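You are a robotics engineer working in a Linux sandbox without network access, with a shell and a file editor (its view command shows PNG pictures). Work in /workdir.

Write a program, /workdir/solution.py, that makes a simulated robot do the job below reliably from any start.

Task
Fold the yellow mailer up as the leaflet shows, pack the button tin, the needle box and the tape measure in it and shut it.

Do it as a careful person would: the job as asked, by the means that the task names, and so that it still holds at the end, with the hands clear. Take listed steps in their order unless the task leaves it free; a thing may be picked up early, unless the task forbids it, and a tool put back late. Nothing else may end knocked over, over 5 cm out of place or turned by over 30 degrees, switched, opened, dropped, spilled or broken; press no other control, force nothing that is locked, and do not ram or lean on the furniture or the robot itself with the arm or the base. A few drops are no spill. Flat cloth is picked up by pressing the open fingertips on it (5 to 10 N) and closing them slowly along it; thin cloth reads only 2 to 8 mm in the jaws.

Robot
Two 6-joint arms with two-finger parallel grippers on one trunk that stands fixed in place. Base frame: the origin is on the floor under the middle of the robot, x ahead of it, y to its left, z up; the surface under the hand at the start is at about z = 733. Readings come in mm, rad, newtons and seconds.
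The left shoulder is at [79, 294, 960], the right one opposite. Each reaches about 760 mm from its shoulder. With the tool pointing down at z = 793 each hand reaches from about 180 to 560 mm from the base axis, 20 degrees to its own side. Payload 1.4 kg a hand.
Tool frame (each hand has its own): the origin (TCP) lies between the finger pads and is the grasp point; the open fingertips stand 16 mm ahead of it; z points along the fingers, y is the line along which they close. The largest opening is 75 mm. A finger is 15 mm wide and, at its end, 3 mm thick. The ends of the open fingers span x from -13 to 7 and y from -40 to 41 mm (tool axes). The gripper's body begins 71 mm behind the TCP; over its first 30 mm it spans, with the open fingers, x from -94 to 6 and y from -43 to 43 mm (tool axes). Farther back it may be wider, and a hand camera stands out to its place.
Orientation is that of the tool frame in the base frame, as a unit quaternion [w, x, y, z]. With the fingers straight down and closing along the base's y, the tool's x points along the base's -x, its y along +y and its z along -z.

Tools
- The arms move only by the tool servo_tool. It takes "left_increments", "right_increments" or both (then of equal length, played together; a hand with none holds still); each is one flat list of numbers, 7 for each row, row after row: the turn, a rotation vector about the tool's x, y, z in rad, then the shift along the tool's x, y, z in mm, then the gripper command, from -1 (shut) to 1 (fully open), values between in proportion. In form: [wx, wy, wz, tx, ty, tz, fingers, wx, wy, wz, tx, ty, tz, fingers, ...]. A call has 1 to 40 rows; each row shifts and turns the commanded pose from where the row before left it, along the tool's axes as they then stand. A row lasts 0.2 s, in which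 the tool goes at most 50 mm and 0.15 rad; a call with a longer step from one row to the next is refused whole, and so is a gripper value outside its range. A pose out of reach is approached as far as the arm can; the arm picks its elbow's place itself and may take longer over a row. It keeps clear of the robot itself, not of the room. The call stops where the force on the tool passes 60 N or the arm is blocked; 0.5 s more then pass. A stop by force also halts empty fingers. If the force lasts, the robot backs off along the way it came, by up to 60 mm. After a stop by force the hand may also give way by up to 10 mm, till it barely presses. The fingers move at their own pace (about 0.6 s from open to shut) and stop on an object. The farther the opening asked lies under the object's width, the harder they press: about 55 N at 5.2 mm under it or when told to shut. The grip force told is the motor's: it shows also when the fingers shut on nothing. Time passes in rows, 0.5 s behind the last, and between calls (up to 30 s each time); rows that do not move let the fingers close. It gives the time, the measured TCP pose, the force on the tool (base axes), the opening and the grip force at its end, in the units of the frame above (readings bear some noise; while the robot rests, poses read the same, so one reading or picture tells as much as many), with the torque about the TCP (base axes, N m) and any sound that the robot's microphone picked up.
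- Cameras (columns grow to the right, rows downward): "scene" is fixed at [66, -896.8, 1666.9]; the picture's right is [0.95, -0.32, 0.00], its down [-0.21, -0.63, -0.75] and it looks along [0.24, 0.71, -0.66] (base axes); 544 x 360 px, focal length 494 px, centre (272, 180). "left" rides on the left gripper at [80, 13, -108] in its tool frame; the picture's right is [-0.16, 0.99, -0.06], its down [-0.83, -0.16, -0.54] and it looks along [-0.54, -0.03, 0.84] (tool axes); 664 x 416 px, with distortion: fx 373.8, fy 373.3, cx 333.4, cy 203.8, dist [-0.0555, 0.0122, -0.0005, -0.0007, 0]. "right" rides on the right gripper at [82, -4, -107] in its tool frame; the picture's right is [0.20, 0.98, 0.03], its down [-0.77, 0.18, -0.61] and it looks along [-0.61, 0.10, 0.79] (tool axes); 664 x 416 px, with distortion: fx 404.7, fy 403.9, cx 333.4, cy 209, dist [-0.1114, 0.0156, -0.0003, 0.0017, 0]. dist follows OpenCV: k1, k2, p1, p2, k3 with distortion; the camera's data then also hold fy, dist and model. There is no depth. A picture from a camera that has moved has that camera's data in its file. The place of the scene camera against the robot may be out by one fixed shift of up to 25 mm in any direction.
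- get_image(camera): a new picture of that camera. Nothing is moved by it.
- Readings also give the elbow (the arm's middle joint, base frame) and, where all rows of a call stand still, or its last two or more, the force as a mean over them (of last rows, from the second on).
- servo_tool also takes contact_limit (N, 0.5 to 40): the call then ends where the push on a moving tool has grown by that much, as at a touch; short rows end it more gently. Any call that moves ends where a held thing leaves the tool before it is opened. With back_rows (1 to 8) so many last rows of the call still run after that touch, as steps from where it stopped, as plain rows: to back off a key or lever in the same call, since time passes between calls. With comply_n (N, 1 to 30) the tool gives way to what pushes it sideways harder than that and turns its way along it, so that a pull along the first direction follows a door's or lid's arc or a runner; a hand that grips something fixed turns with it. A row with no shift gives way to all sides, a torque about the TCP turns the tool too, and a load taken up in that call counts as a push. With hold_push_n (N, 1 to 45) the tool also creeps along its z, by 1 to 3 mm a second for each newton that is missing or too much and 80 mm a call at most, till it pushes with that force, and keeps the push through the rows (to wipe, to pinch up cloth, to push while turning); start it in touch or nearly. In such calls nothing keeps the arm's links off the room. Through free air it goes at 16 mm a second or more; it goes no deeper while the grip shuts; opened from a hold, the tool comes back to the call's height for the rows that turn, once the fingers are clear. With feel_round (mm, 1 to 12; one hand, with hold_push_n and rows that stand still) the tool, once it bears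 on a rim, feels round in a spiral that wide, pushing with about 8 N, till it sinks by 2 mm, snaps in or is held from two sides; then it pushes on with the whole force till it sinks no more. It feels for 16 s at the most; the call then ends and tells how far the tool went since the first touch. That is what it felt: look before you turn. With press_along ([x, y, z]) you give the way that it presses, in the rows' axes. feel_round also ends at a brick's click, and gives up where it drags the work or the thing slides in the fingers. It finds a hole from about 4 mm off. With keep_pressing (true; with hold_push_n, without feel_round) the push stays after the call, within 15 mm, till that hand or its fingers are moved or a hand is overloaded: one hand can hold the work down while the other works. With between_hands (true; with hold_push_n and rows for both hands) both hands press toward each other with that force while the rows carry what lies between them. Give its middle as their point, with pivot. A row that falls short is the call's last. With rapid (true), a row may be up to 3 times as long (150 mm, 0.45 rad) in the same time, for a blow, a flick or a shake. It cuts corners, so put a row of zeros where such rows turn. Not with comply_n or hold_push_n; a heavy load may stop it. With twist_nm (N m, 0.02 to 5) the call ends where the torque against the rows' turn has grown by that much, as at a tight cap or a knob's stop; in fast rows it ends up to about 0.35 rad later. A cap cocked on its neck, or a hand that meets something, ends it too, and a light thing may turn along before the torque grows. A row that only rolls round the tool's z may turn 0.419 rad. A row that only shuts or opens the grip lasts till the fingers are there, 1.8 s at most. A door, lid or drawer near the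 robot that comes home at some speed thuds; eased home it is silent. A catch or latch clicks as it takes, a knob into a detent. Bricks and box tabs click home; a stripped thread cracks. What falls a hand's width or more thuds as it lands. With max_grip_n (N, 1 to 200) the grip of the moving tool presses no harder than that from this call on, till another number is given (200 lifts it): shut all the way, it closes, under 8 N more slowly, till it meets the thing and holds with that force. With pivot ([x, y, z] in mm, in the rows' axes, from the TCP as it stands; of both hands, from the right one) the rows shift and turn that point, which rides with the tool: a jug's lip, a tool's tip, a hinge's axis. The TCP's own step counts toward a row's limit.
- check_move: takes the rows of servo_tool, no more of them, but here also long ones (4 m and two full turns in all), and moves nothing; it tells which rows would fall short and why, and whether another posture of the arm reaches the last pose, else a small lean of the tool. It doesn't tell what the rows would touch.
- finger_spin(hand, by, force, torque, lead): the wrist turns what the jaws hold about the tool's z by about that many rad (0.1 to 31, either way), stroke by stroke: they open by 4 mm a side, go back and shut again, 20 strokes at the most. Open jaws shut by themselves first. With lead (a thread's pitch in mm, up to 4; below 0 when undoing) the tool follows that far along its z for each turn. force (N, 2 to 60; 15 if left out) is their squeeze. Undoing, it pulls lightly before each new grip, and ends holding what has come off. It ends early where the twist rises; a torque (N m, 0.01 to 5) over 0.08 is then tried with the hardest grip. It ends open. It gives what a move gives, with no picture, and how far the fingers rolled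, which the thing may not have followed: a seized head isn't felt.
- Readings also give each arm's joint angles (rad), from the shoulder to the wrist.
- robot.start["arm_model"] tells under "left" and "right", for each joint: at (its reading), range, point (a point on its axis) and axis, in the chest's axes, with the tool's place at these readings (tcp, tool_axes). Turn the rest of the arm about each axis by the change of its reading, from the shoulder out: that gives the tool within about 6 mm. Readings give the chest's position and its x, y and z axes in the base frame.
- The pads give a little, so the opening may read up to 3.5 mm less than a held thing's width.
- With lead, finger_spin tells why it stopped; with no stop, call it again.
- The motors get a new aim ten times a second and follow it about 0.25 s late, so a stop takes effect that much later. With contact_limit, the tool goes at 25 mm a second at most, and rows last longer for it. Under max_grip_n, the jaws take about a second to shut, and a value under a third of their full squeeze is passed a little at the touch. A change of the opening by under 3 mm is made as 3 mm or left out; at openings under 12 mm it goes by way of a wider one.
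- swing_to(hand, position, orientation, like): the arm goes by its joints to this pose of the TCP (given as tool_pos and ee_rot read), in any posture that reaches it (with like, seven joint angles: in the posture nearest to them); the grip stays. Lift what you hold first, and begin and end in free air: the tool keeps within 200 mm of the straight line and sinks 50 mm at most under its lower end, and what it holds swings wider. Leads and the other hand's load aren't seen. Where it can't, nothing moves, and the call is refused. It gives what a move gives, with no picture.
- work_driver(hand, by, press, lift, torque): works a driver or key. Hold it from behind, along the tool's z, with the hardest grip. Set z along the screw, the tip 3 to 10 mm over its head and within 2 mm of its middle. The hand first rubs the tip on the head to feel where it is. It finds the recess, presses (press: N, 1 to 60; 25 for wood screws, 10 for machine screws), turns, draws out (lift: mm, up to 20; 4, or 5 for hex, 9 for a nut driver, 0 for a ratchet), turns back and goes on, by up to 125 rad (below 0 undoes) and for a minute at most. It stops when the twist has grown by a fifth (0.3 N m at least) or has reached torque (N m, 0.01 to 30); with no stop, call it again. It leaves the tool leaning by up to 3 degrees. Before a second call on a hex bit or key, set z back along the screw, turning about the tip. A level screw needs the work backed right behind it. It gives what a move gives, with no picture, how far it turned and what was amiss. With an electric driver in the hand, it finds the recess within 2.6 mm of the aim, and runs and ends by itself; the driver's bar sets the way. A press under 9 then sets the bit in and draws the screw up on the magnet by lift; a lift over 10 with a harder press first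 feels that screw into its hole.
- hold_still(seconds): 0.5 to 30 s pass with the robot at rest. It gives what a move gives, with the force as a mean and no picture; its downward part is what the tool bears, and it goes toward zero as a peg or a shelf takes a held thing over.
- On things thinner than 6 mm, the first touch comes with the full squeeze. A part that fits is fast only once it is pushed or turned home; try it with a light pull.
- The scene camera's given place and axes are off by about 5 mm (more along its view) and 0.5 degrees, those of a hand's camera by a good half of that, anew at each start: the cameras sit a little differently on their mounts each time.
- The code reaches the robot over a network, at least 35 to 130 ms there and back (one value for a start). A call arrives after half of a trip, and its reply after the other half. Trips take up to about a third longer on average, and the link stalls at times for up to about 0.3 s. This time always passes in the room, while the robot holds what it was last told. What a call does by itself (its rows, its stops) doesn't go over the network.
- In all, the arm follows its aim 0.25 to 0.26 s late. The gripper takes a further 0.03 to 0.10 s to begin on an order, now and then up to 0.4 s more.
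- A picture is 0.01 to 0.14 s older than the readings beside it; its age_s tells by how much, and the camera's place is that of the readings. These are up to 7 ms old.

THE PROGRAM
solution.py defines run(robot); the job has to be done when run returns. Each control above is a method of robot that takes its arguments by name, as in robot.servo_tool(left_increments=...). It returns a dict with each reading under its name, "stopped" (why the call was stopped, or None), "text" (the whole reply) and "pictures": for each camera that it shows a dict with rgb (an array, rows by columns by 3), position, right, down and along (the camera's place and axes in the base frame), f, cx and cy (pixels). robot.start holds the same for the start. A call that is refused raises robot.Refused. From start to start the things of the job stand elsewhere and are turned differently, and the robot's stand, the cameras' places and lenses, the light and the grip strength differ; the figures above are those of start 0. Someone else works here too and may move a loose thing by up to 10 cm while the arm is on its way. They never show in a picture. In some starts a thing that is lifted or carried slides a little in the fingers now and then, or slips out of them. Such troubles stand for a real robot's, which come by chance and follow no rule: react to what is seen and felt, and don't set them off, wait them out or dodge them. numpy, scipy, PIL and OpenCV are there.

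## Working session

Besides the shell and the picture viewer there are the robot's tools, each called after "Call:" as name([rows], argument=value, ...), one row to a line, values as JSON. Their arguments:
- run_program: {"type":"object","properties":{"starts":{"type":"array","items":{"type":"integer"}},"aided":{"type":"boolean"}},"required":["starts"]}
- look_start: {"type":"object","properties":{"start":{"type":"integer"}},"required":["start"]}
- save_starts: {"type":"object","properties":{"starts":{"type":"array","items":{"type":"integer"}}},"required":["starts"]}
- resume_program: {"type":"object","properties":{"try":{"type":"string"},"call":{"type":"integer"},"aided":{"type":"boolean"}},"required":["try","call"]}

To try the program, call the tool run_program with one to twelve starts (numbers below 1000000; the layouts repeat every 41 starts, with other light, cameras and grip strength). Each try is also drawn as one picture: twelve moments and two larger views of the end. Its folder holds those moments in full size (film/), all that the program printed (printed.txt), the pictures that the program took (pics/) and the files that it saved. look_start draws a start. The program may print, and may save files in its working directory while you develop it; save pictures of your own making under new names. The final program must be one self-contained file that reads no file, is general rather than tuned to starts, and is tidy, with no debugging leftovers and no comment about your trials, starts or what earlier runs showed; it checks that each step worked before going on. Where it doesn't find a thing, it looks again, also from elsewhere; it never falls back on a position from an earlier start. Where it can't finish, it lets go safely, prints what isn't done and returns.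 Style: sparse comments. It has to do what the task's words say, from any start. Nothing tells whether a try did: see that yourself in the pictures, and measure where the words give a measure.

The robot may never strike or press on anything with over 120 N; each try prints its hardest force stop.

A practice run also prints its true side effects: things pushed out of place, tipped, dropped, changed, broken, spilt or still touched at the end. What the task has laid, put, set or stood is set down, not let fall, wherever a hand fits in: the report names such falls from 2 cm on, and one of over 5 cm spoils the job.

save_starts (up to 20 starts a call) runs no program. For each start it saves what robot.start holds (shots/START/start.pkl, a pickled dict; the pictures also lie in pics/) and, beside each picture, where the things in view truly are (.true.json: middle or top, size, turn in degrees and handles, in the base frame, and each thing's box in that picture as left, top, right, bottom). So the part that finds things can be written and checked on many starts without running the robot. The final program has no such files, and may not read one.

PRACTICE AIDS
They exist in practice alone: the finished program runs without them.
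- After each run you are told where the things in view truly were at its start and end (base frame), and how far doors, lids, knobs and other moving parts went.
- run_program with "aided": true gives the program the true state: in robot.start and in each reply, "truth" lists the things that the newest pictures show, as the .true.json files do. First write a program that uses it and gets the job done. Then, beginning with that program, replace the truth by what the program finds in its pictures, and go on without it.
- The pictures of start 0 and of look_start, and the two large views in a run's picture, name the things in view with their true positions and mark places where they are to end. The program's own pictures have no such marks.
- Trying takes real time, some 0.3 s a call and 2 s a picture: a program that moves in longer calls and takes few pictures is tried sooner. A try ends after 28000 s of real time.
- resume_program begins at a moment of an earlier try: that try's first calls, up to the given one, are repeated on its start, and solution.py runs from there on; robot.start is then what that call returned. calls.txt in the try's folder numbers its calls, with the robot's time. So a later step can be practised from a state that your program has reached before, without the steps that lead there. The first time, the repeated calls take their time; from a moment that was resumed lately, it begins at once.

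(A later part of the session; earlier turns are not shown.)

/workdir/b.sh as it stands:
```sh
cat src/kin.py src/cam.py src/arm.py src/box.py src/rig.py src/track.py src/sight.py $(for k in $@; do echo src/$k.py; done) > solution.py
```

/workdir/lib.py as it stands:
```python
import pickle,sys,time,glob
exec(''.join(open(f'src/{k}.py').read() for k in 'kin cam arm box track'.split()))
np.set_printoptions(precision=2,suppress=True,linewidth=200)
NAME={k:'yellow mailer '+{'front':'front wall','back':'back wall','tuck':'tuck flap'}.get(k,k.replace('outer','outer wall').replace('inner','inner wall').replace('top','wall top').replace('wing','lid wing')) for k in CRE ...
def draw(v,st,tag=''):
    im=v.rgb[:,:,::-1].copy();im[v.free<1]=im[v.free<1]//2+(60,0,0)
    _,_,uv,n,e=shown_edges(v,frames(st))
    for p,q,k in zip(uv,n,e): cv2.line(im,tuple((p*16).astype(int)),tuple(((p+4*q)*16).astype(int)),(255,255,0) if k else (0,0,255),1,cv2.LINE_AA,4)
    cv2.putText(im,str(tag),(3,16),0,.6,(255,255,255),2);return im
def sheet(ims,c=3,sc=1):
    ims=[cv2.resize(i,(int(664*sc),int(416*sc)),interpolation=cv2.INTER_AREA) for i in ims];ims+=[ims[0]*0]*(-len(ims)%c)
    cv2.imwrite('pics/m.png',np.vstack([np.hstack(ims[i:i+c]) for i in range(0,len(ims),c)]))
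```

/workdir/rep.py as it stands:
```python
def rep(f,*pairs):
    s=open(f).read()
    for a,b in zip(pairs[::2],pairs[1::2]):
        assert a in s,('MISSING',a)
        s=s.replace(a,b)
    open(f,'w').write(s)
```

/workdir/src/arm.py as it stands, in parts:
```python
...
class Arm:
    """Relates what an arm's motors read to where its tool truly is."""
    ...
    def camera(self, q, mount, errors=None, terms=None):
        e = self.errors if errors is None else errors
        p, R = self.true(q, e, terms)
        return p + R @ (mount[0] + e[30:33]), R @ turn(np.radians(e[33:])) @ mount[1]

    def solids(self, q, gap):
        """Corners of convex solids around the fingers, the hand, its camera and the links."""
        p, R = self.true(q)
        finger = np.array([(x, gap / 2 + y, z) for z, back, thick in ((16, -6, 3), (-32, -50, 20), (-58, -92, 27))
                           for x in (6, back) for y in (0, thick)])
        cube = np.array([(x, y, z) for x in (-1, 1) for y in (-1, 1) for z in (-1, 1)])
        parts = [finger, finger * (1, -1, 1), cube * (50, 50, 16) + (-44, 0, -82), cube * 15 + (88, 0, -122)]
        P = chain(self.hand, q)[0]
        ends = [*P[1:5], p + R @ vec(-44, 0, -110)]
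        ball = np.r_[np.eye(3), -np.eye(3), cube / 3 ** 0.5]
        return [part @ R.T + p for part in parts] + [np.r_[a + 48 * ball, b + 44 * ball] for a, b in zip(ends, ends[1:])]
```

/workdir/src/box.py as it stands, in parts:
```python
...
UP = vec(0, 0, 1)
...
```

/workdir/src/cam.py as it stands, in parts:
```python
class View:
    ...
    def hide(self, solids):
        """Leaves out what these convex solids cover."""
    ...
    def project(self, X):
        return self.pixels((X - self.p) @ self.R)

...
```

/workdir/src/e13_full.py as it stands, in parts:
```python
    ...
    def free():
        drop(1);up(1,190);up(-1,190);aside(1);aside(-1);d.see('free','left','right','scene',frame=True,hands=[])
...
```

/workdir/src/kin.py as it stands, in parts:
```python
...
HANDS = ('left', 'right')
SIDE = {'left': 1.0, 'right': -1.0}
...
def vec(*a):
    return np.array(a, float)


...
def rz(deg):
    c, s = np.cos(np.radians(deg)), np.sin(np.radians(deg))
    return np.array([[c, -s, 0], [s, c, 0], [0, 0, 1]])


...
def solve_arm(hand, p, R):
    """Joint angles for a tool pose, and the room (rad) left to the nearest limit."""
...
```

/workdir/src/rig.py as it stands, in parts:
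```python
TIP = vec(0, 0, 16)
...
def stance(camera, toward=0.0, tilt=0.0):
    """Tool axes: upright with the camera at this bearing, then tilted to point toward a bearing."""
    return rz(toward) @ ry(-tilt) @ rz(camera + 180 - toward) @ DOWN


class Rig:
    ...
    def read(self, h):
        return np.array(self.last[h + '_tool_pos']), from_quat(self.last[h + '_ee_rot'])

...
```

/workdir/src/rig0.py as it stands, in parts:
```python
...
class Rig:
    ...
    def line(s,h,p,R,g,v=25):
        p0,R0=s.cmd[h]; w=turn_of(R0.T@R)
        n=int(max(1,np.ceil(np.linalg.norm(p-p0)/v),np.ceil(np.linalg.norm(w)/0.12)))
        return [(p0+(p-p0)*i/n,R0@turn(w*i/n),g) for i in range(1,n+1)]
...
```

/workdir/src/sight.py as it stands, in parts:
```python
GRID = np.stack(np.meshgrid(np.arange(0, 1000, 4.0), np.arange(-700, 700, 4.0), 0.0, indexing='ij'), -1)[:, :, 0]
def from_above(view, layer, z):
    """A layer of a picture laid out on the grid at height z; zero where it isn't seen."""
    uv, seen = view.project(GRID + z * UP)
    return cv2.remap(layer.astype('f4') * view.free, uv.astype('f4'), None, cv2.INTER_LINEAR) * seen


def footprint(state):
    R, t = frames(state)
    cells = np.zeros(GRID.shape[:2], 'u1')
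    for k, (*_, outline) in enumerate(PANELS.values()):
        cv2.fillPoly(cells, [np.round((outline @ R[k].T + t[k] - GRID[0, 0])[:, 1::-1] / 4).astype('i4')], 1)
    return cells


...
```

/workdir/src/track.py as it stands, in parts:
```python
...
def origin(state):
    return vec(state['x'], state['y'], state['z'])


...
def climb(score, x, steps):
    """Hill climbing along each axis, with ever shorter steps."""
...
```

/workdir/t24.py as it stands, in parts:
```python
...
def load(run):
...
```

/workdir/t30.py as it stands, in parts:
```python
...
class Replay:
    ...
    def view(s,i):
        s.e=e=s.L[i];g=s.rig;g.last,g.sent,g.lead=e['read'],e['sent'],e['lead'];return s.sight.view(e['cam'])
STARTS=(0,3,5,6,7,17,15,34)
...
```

View /workdir/pics/m.png

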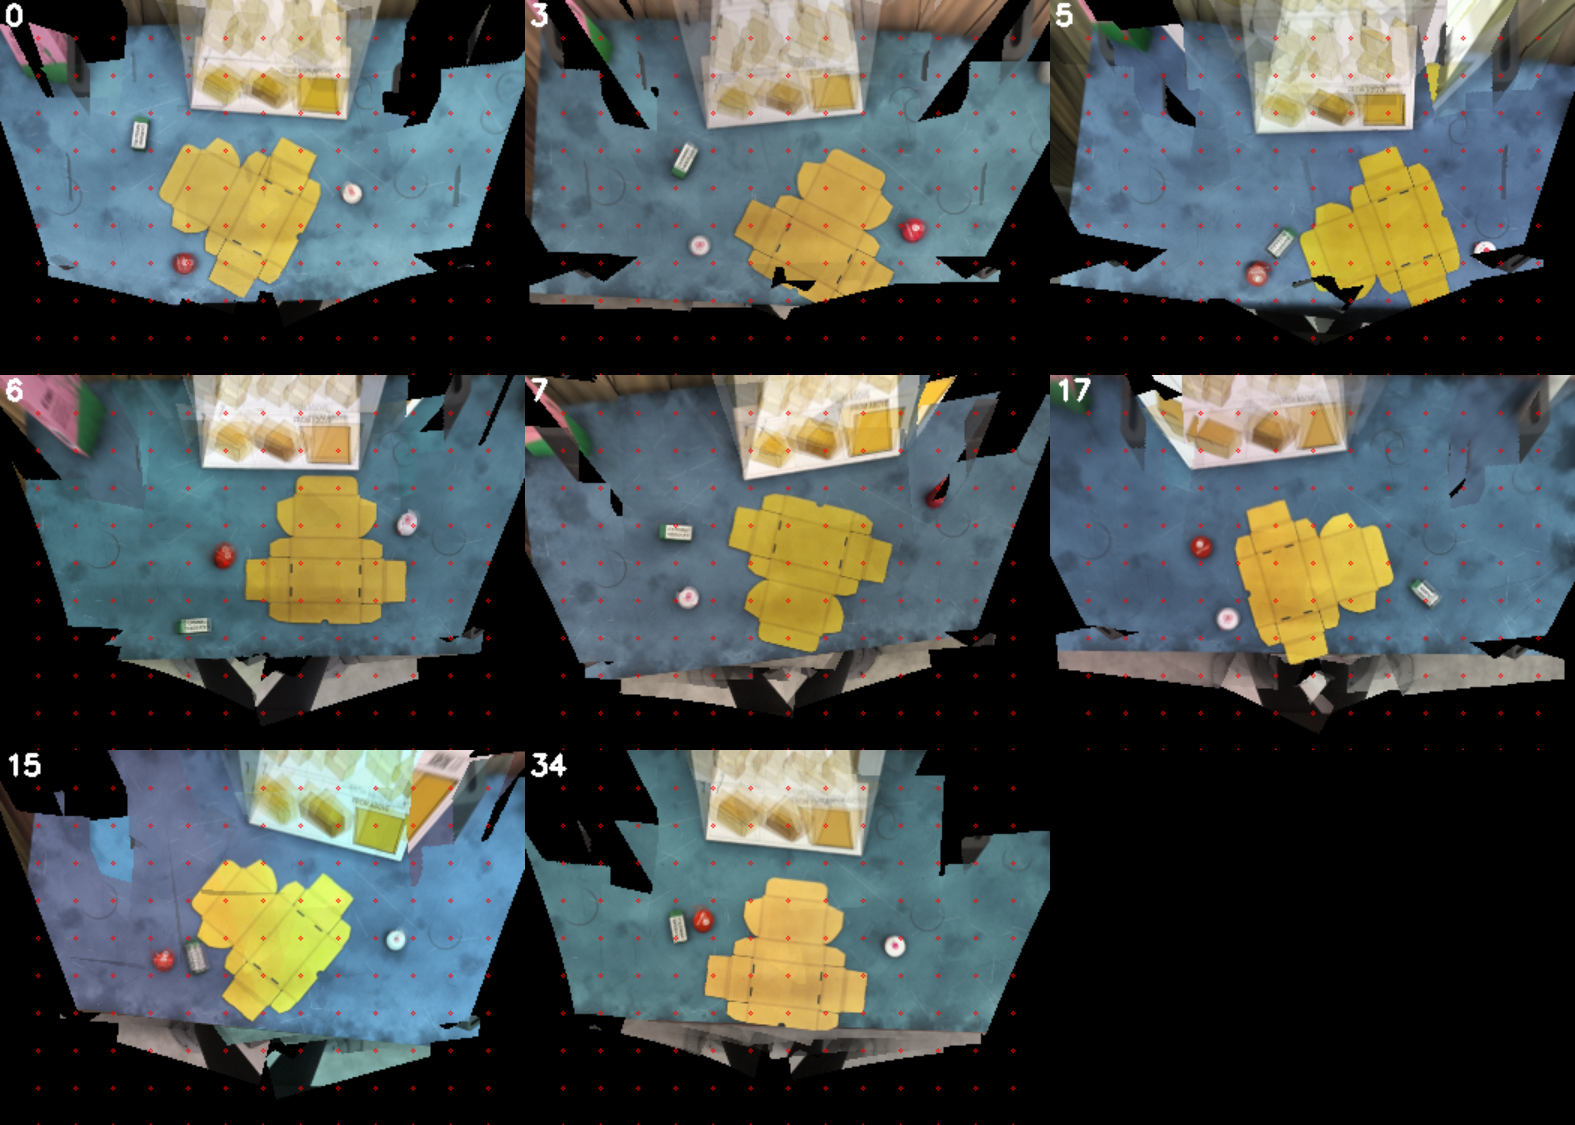

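```bash
cd /workdir && cat > t32.py <<'E'
exec(open('t30.py').read().split("if __name__")[0])
KEEP=pickle.load(open('cal65.pkl','rb'))
def quick(n,k=range(10)):
    r=Replay(n);b,e,r.sight.tints=KEEP[n]
    for h in HANDS: r.rig.arm[h].errors=e[h]
    m=r.T['yellow mailer'];M=rz(b['yaw']-m['yaw'])
    r.where=lambda k:M@(vec(*r.T[k]['centre'])-m['centre'])+origin(b)+(0,0,2)
    return r,[r.view(i) for i in k],b
if __name__=='__main__':
  rows=[]
  for n in STARTS:
    r,V,b=quick(n,range(34));row=[]
    for k in('button tin','tape measure','needle box'):
        for h in HANDS:
            c=[]
            for v in V:
                uv,ok=v.project(r.where(k))
                if v.hand==h and ok and v.free[int(uv[1]),int(uv[0])] and 30<uv[0]<630 and 30<uv[1]<385:
                    s=int(55*v.f[0]/np.linalg.norm(v.p-r.where(k)));c.append(cv2.resize(cv2.getRectSubPix(v.rgb,(2*s,2*s),tuple(uv))[:,:,::-1],(88,88)))
            row+=(c+[np.zeros((88,88,3),'u1')]*3)[:3]
    rows.append(np.hstack(row))
  cv2.imwrite('pics/m.png',np.vstack(rows))
E
python3 t32.py
```

```text
(no output)
```

View /workdir/pics/m.png

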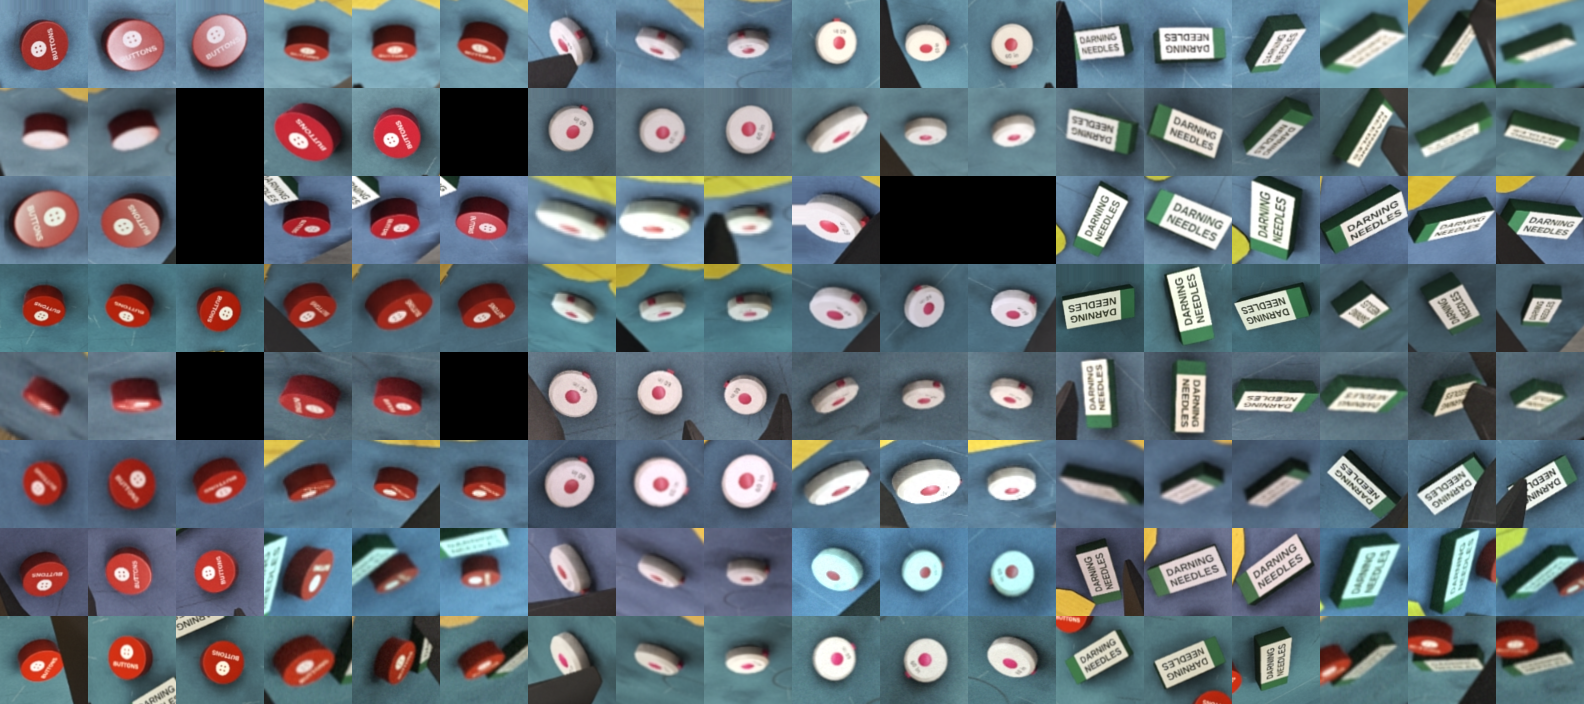

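```bash
cd /workdir && cat > t33.py <<'E'
exec(open('t32.py').read().split("if __name__=='__main__':\n  rows")[0])
def tone(v,z):
    uv,seen=v.project(GRID[80:155:2,::2]+z*UP);u,w=uv[seen].astype(int).T
    k=(v.free[w,u]>0)&(v.card[w,u]==0)
    L=np.log(cv2.GaussianBlur(v.smooth,(0,0),1)+12)
    return L-np.median(L[w[k],u[k]],0)
for n in STARTS:
    r,V,b=quick(n,range(10))
    for h in HANDS:
        o={}
        for v in V:
            if v.hand!=h: continue
            T=tone(v,b['z']);F=np.dstack([T[...,0]-T[...,1],T[...,1]-T[...,2],T.mean(2)])
            def at(k,X):
                uv,ok=v.project(np.array(X));u,w=uv[ok].astype(int).T;f=v.free[w,u]>0
                if len(X)>50: f&=v.card[w,u]==0
                if f.any() and (len(X)>50 or np.linalg.norm(v.p-X[0])<480): o.setdefault(k,[]).extend(F[w[f],u[f]])
            ring=[vec(17*np.cos(a),17*np.sin(a),11) for a in range(6)]
            at('tin',r.where('button tin')+ring);at('tape',r.where('tape measure')+ring);at('dot',[r.where('tape measure')+(0,0,10)])
            at('tab',GRID[85:155:2,50:300:2].reshape(-1,3)+b['z']*UP);at('card',[origin(b)])
        print(n,h[0],*[f"{k}{np.median(x,0)}" for k,x in o.items() if k!='tab'],'tab',np.percentile(o['tab'],(3,95),axis=0).T.ravel())
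E
python3 t33.py
```

```text
0 l tin[ 0.85  0.16 -0.2 ] card[0.38 0.78 0.12] tab [-0.03  0.09 -0.04  0.07 -0.27  0.12]
0 r card[0.42 0.92 0.07] tape[0.33 0.15 0.53] dot[ 1.13 -0.04 -0.09] tab [-0.02  0.17 -0.03  0.12 -0.26  0.14]
3 l tape[0.26 0.09 0.59] dot[ 1.07 -0.13  0.01] card[0.41 0.81 0.15] tab [-0.01  0.07 -0.02  0.05 -0.26  0.16]
3 r tin[ 1.33 -0.1  -0.19] card[0.45 0.78 0.12] tab [-0.02  0.3  -0.03  0.09 -0.4   0.13]
5 l tin[ 0.85  0.24 -0.11] tab [-0.01  0.03 -0.03  0.02 -0.2   0.11]
5 r card[0.35 1.34 0.07] tape[0.25 0.22 0.74] dot[1.19 0.01 0.16] tab [-0.02  0.1  -0.02  0.2  -0.17  0.11]
6 l tin[ 1.78  0.65 -0.56] tab [-0.07  0.19 -0.02  0.12 -0.37  0.19]
6 r card[0.46 0.89 0.21] dot[ 1.15 -0.22  0.11] tab [-0.04  0.35 -0.02  0.24 -0.39  0.15]
7 l tape[0.24 0.13 0.65] dot[ 1.05 -0.15 -0.  ] card[0.3  1.11 0.06] tab [-0.02  0.19 -0.02  0.14 -0.29  0.14]
7 r card[0.33 1.11 0.03] tab [-0.02  0.06 -0.02  0.15 -0.28  0.11]
17 l tape[0.26 0.16 0.8 ] dot[0.91 0.02 0.27] card[0.45 1.11 0.29] tin[ 1.45  0.45 -0.51] tab [-0.02  0.31 -0.02  0.25 -0.33  0.16]
17 r card[0.46 1.07 0.19] tab [-0.02  0.25 -0.02  0.2  -0.34  0.13]
15 l tin[ 0.99  0.31 -0.15] card[0.25 1.1  0.31] tab [-0.02  0.15 -0.03  0.27 -0.4   0.21]
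15 r tape[0.21 0.21 0.55] dot[ 0.84  0.15 -0.02] card[0.28 1.11 0.21] tab [-0.02  0.16 -0.03  0.22 -0.36  0.15]
34 l tin[ 1.24  0.39 -0.14] card[0.54 0.68 0.25] tab [-0.03  0.32 -0.02  0.15 -0.41  0.13]
34 r card[0.52 0.61 0.29] tape[0.32 0.09 0.72] dot[ 1.39 -0.47  0.06] tab [-0.03  0.24 -0.02  0.09 -0.27  0.13]
```

```bash
cd /workdir && cat > t34.py <<'E'
exec(open('t32.py').read().split("if __name__=='__main__':\n  rows")[0])
r,V,b=quick(0,range(10))
sheet([draw(V[i],b,i) for i in (0,1,6,7)],4,.6)
a=cv2.imread('pics/m.png')
ims=[cv2.resize(cv2.imread(glob.glob(f'shots/{s}/pics/*scene.png')[0]),(177,117),interpolation=cv2.INTER_AREA) for s in range(41)]
for s,i in enumerate(ims): cv2.putText(i,str(s),(2,12),0,.45,(0,0,255),1)
ims+=[ims[0]*0]*4
cv2.imwrite('pics/m.png',np.vstack([a]+[np.hstack(ims[i:i+9])[:,:a.shape[1]] for i in range(0,45,9)]))
E
python3 t34.py
```

```text
(no output)
```

View /workdir/pics/m.png

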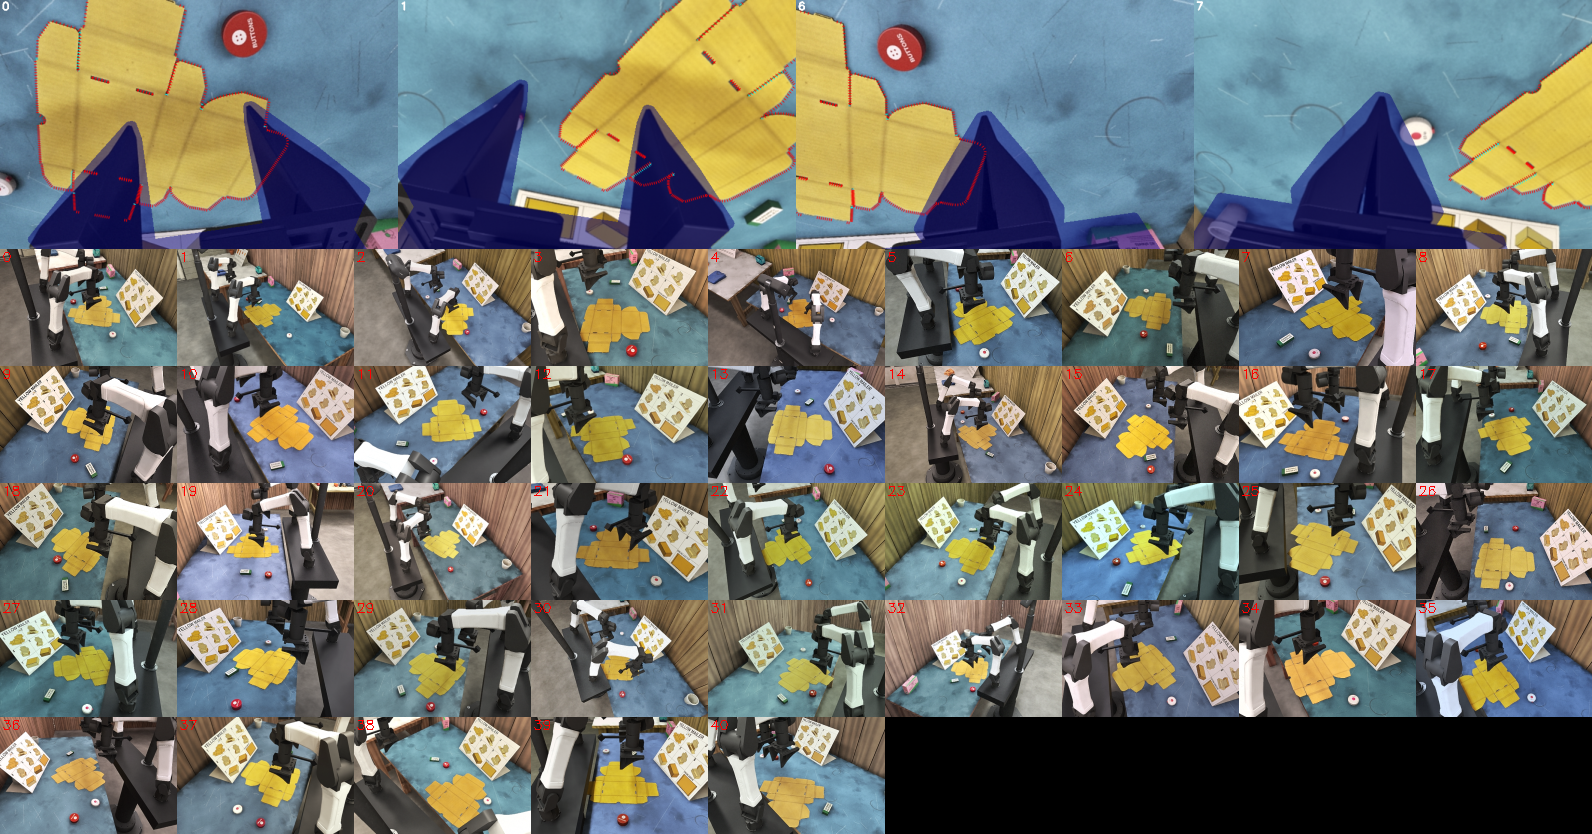

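```bash
cd /workdir && python3 - <<'E'
from rep import rep
rep('src/arm.py',"cube * (50, 50, 16) + (-44, 0, -82)","cube * (50, 70, 20) + (-44, 0, -79)")
E
cat > src/table.py <<'E'


THINGS = {'needle box': (40, 17, 20), 'button tin': (26, 26, 23.5), 'tape measure': (25, 25, 19.5)}
Tones = namedtuple('Tones', 'bare red white green')


class Thing:
    def __init__(self, name, p, yaw=0.0):
        self.name, self.p, self.yaw, self.scale = name, p, yaw, 1.0
        self.half, self.height = vec(*THINGS[name][:2], 0), THINGS[name][2]
        self.round = self.half[0] == self.half[1]

    def outline(self, margin=0.0):
        corners = [rz(a)[0] for a in range(0, 360, 20)] if self.round else [(1, 1, 0), (-1, 1, 0), (-1, -1, 0), (1, -1, 0)]
        return (np.array(corners) * (self.scale * self.half + margin)) @ rz(self.yaw).T + self.p


def tones(view, z):
    """Sorts the pixels by how their colour differs from the table's."""
    uv, seen = view.project(GRID[80:155:2, ::2] + z * UP)
    col, row = uv[seen].astype(int).T
    level = np.log(cv2.GaussianBlur(view.smooth, (0, 0), 1) + 12)
    table = level[row, col][(view.free[row, col] > 0) & (view.card[row, col] == 0)]
    r, g, b = cv2.split(level - np.median(table if len(table) > 30 else level[view.votes.repeat(2, 0).repeat(2, 1) < 0], 0))
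    warm, light = r - g, (r + g + b) / 3
    white = (light > 0.3) & (g - b < 0.42) & (warm < 0.5) & (r - b > 0.15)
    return Tones((r - b < 0.17) & (abs(g - b) < 0.17) & (abs(light + 0.15) < 0.65), warm > 0.5 + 0.4 * np.maximum(g - b, 0),
                 white, (g - b > 0.22) & (warm < 0.08))


def blur(layer, kernel):
    return cv2.filter2D(layer, -1, (kernel / kernel.sum()).astype('f4'), borderType=cv2.BORDER_CONSTANT)


def stamp(thing, margin):
    corners = np.round(((thing.outline(margin) - thing.p)[:, 1::-1] / 4 + 16) * 16).astype('i4')
    return cv2.fillPoly(np.zeros((33, 33)), [corners], 1, shift=4)


def plan_view(views, layers, z):
    """Lays layers of several pictures out on the grid; near pictures count most."""
    weights = [from_above(v, v.free, z) * (300 / np.linalg.norm(GRID + z * UP - v.p, axis=2)) ** 6 for v in views]
    return [sum(from_above(v, layer, z) * w for v, layer, w in zip(views, same, weights)) / (sum(weights) + 1e-4)
            for same in zip(*layers)]


def find_things(views, z):
    """For each thing, how well the likeliest place fits it, and the thing there."""
    _, red, white, green = plan_view(views, [tones(v, z) for v in views], z + 20)
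    near = np.hypot(GRID[..., 0] - 60, abs(GRID[..., 1]) - 300) < 740
    found = {}
    for name in THINGS:
        for yaw in range(0, 180, 12 if name == 'needle box' else 180):
            thing = Thing(name, np.zeros(3), yaw)
            body, ring = stamp(thing, -3), stamp(thing, 16) - stamp(thing, 7)
            if name == 'button tin':
                score = np.minimum(blur(red + white, body), 2 * blur(red, body)) - 1.5 * blur(red, ring)
            elif name == 'tape measure':
                score = (np.minimum(blur(red + white - 2 * green, body), 1.4 * blur(white, body)) - 1.5 * blur(white, ring)
                         + np.minimum(blur(red, stamp(thing, -15)) - 0.25, 0))
            else:
                score = (1.2 * blur(white + green - 2 * red, body) - blur(white + green / 2, ring)
                         + 5 * (np.minimum(blur(green, stamp(thing, 3)), 0.08) + np.minimum(blur(white, body), 0.1) - 0.18))
            cell = np.unravel_index((score * near).argmax(), score.shape)
            if name not in found or score[cell] > found[name][0]:
                found[name] = score[cell], Thing(name, GRID[cell] + z * UP, yaw)
    return found


def fit_thing(views, masks, thing):
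    """Lays the thing's outline on what the masks mark; gives it, and the share of it that is marked."""
    def shaped(d):
        other = copy.copy(thing)
        other.p, other.yaw = thing.p + (*d[:2], 0), thing.yaw + 2 * d[2]
        other.scale = np.clip(1 + d[3] / 60, 0.88, 1.12)
        return other

    def marks(d):
        foot, out = shaped(d).outline(), []
        for view, mask in zip(views, masks):
            uv, seen = view.project(np.r_[foot, foot + thing.height * UP])
            if seen.any():
                hull = cv2.convexHull(np.round(uv * 16).astype('i4'))
                inside = cv2.fillPoly(np.zeros(mask.shape, 'u1'), [hull], 1, shift=4) > 0
                out.append(mask[inside & (view.free > 0)])
        return np.concatenate(out + [[0]])

    best = climb(lambda d: (marks(d) - 0.6).sum(), np.zeros(4), (5, 2, 0.7))
    return shaped(best), marks(best).mean()


class Table:
    """The front edge of the table, and how far each place lies from what stands on it besides the job's things."""

    def __init__(self, views, blank, things):
        layers = [(tones(v, blank['z']).bare, v.card, v.free) for v in views]
        bare, card, seen = plan_view(views, layers, blank['z'])
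        own = cv2.dilate(footprint(blank), np.ones((7, 7)))
        for thing in things:
            own |= np.linalg.norm((GRID - thing.p)[..., :2], axis=2) < thing.half[0] + 25
        votes = np.where(own, 0.02, 2 * bare - seen - 0.05)[:110, 75:275]
        x, y = GRID[:110, 75:275, 0], GRID[:110, 75:275, 1]
        self.front, self.skew = max(((a, b) for a in range(120, 400, 4) for b in np.arange(-0.3, 0.3, 0.015)),
                                    key=lambda line: votes[x > line[0] + line[1] * y].sum())
        taken = (bare < 0.4 * seen) & (own == 0) & (self.depth(GRID) > 60)
        taken = cv2.morphologyEx(taken.astype('u1'), cv2.MORPH_OPEN, np.ones((5, 5)))
        self.distance = 4 * cv2.distanceTransform(1 - taken, cv2.DIST_L2, 5)

    def depth(self, p):
        return p[..., 0] - self.front - self.skew * p[..., 1]

    def room(self, points):
        cells = np.clip(np.round((points - GRID[0, 0])[..., :2] / 4).astype(int), 0, np.array(GRID.shape[:2]) - 1)
        return self.distance[cells[..., 0], cells[..., 1]].min()
E
cat > t35.py <<'E'
exec(open('t32.py').read().split("if __name__=='__main__':\n  rows")[0]+open('src/table.py').read())
ims=[]
for n in STARTS:
    r,V,b=quick(n,range(10));t=time.time();F=find_things(V,b['z']);o='%d %.1fs'%(n,time.time()-t)
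    for k,(s,th) in F.items():
        W=sorted([v for v in V if v.project(th.p)[1]],key=lambda v:np.linalg.norm(v.p-th.p))[:2]
        t2,share=fit_thing(W,[~tones(v,b['z']).bare&(v.card==0) for v in W],th)
        o+=' | %s %.2f %s -> %s %.2f %d/%d'%(k[:4],s,(th.p-r.where(k))[:2].round(),(t2.p-r.where(k))[:2].round(),share,2*t2.scale*t2.half[0],r.T[k]['size'][0])+('' if th.round else ' %d'%((t2.yaw-r.T[k]['yaw']+90)%180-90))
    t=time.time();T=Table(V,b,[f[1] for f in F.values()]);print(o,'%.1fs'%(time.time()-t))
    im=cv2.cvtColor(np.clip(T.distance*3,0,200).astype('u1'),8);im[T.depth(GRID)<0]//=2;im[footprint(b)>0]=(0,200,200);ims.append(im[::-1,::-1].copy())
cv2.imwrite('pics/m.png',np.vstack([np.hstack(ims[:4]),np.hstack(ims[4:])]))
E
python3 t35.py
```

```text
0 0.8s | need 0.80 [ 0. -3.] -> [ 3. -2.] 0.99 76/80 0 | butt 0.95 [ 1. -0.] -> [ 1. -1.] 0.99 53/53 | tape 0.93 [-2. -1.] -> [-1.  1.] 0.97 50/50 0.6s
3 0.6s | need 1.06 [-4. -0.] -> [-2.  1.] 0.99 82/83 0 | butt 0.98 [-2.  4.] -> [3. 2.] 0.98 56/54 | tape 0.95 [-6. -1.] -> [-3. -1.] 0.98 47/50 0.5s
5 0.6s | need 0.93 [-1.  1.] -> [ 1. -1.] 0.97 78/80 -2 | butt 0.83 [-1.  0.] -> [ 1. -1.] 0.99 55/55 | tape 0.60 [6. 6.] -> [1. 3.] 0.99 51/54 0.4s
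6 0.6s | need 1.05 [-1. -2.] -> [-1. -2.] 0.98 78/79 0 | butt 0.90 [-7.  0.] -> [-2.  0.] 0.98 53/52 | tape 0.96 [-10.   6.] -> [1. 2.] 0.99 47/51 0.4s
7 0.6s | need 1.13 [-3. -1.] -> [ 0. -3.] 0.97 80/82 -1 | butt 0.39 [-16.  20.] -> [4. 3.] 0.99 54/50 | tape 0.96 [-4. -2.] -> [-2. -2.] 0.98 48/51 0.4s
17 0.6s | need 1.00 [3. 0.] -> [1. 0.] 0.98 73/79 2 | butt 0.96 [-2. -2.] -> [-0. -2.] 0.97 56/53 | tape 0.97 [-4. -3.] -> [-1. -3.] 0.99 54/54 0.4s
15 0.6s | need 0.94 [ 2. -2.] -> [ 2. -1.] 0.99 80/84 -1 | butt 0.89 [ 2. -3.] -> [ 4. -2.] 0.99 49/49 | tape 0.89 [-4.  1.] -> [-2.  1.] 1.00 44/48 0.4s
34 0.6s | need 0.89 [-1. -4.] -> [ 2. -4.] 0.98 80/80 0 | butt 0.93 [-5. -4.] -> [ 2. -4.] 0.99 53/52 | tape 1.00 [-6.  1.] -> [-3.  2.] 0.98 54/52 0.4s
```

View /workdir/pics/m.png

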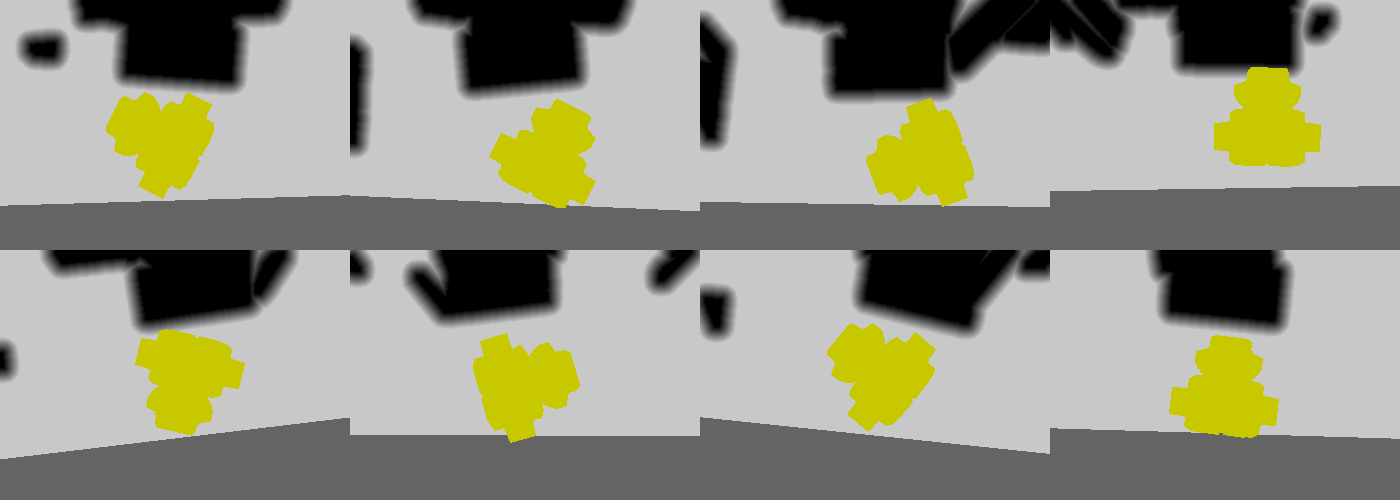

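```bash
cd /workdir
cat > t36.py <<'E'
exec(open('t32.py').read().split("if __name__=='__main__':\n  rows")[0]+open('src/table.py').read())
r,V,b=quick(0,range(2));M=rz(-90);rs=np.random.RandomState(0)
G=GRID[35:200:3,20:330:3]+735*UP
def cover(p,st,gap):
    c=0
    for v0 in V:
        h=v0.hand;s=-SIDE[h];m=vec(s,1,1);R=M@(m[:,None]*stance(*st)*vec(1,s,1));a=Arm(h)
        q,room=solve_arm(h,vec(400,0,735)+M@(m*p)-R@TIP,R);S=a.solids(q,gap);X=np.concatenate(S[:4]+S[-2:])
        if room<.1 or X[:,0].max()>590 or (X[:,1]*s).max()>-35 or X[X[:,2]<910,0].min(initial=999)<170: return None
        v=copy.copy(v0);v.p,v.R=a.camera(q,v.mount);v.free=np.ones_like(v.free);v.hide(S[:3])
        uv,ok=v.project(G);d=np.linalg.norm(G-v.p,axis=2)
        c=c+ok*cv2.remap(v.free,uv.astype('f4'),None,0)*np.clip(((v.p[2]-735)/d-.4)*4,0,1)
    return c
C=[]
while len(C)<350:
    p=(rs.randint(10,42)*10,rs.randint(-18,12)*10,rs.randint(16,31)*10);st=(rs.randint(-18,6)*10,rs.randint(-18,18)*10,rs.randint(0,5)*10);gap=75*rs.randint(2)
    c=cover(p,st,gap)
    if c is not None: C.append(((p,st,gap),c))
f=lambda c:(1-np.exp(-2.5*c)).mean()
first=((140,-90,170),(-90,0,0),75);P=[(first,cover(*first))]+C[:5]
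for _ in range(3):
    for i in range(1,6):
        o=sum(c for j,(_,c) in enumerate(P) if j!=i);P[i]=max(C,key=lambda k:f(o+k[1]))
for _ in range(500):
    i=rs.randint(1,6);p,st,gap=P[i][0];k=(tuple(int(x) for x in np.minimum(p+rs.randint(-3,4,3)*10,(450,150,300))),tuple(int(x) for x in st+rs.randint(-1,2,3)*10),gap);c=cover(*k)
    o=sum(c for j,(_,c) in enumerate(P) if j!=i)
    if c is not None and f(o+c)>f(o+P[i][1]): P[i]=k,c
o=sum(c for _,c in P);print([k for k,_ in P],f(o),(o>.5).mean())
for row in o[::-3,::-2]: print(''.join(str(min(9,int(x+.5))) for x in row))
E
python3 t36.py
```

```text
[((140, -90, 170), (-90, 0, 0), 75), ((410, -60, 290), (-180, 130, 20), 0), ((230, -20, 300), (0, 100, 10), 75), ((420, -190, 290), (-50, 20, 20), 0), ((260, -40, 300), (-160, 40, 20), 0), ((350, -110, 300), (10, 60, 30), 0)] 0.9980753176034303 1.0
2222222222333333333333333333333332322332222222222222
2222222222344433333233333333333332222333322222222222
2222223334444433233323333333333332222233333333222222
2223333334444333233333344444443332222233333333333222
2333333344444333344333334444433333232233333333333333
2233333354443332344334444444444333222223343333333333
2223334555454443454434444424443333221223333443333332
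1223334555534443444554555333454455432234435443333322
2223334555545444345555545444545555432223545433333332
2222234555455533355555555333445555522233544533333222
2222234555455534345554443323444444532333444433322222
2223344455455534344444444444445555332333344443332222
2333344454445433334555544444455554443444343444333321
3333444455555454444455554444555444445443343444333322
3333444444544455444445443234454443344332233344433222
2234444444333333322233443323322222444422233334442222
2224444444333333332222233232222223333322223334432222
2233444443332333333222333432222333333332223333333222
2222234433332223333322213332222233333332223332232222
```

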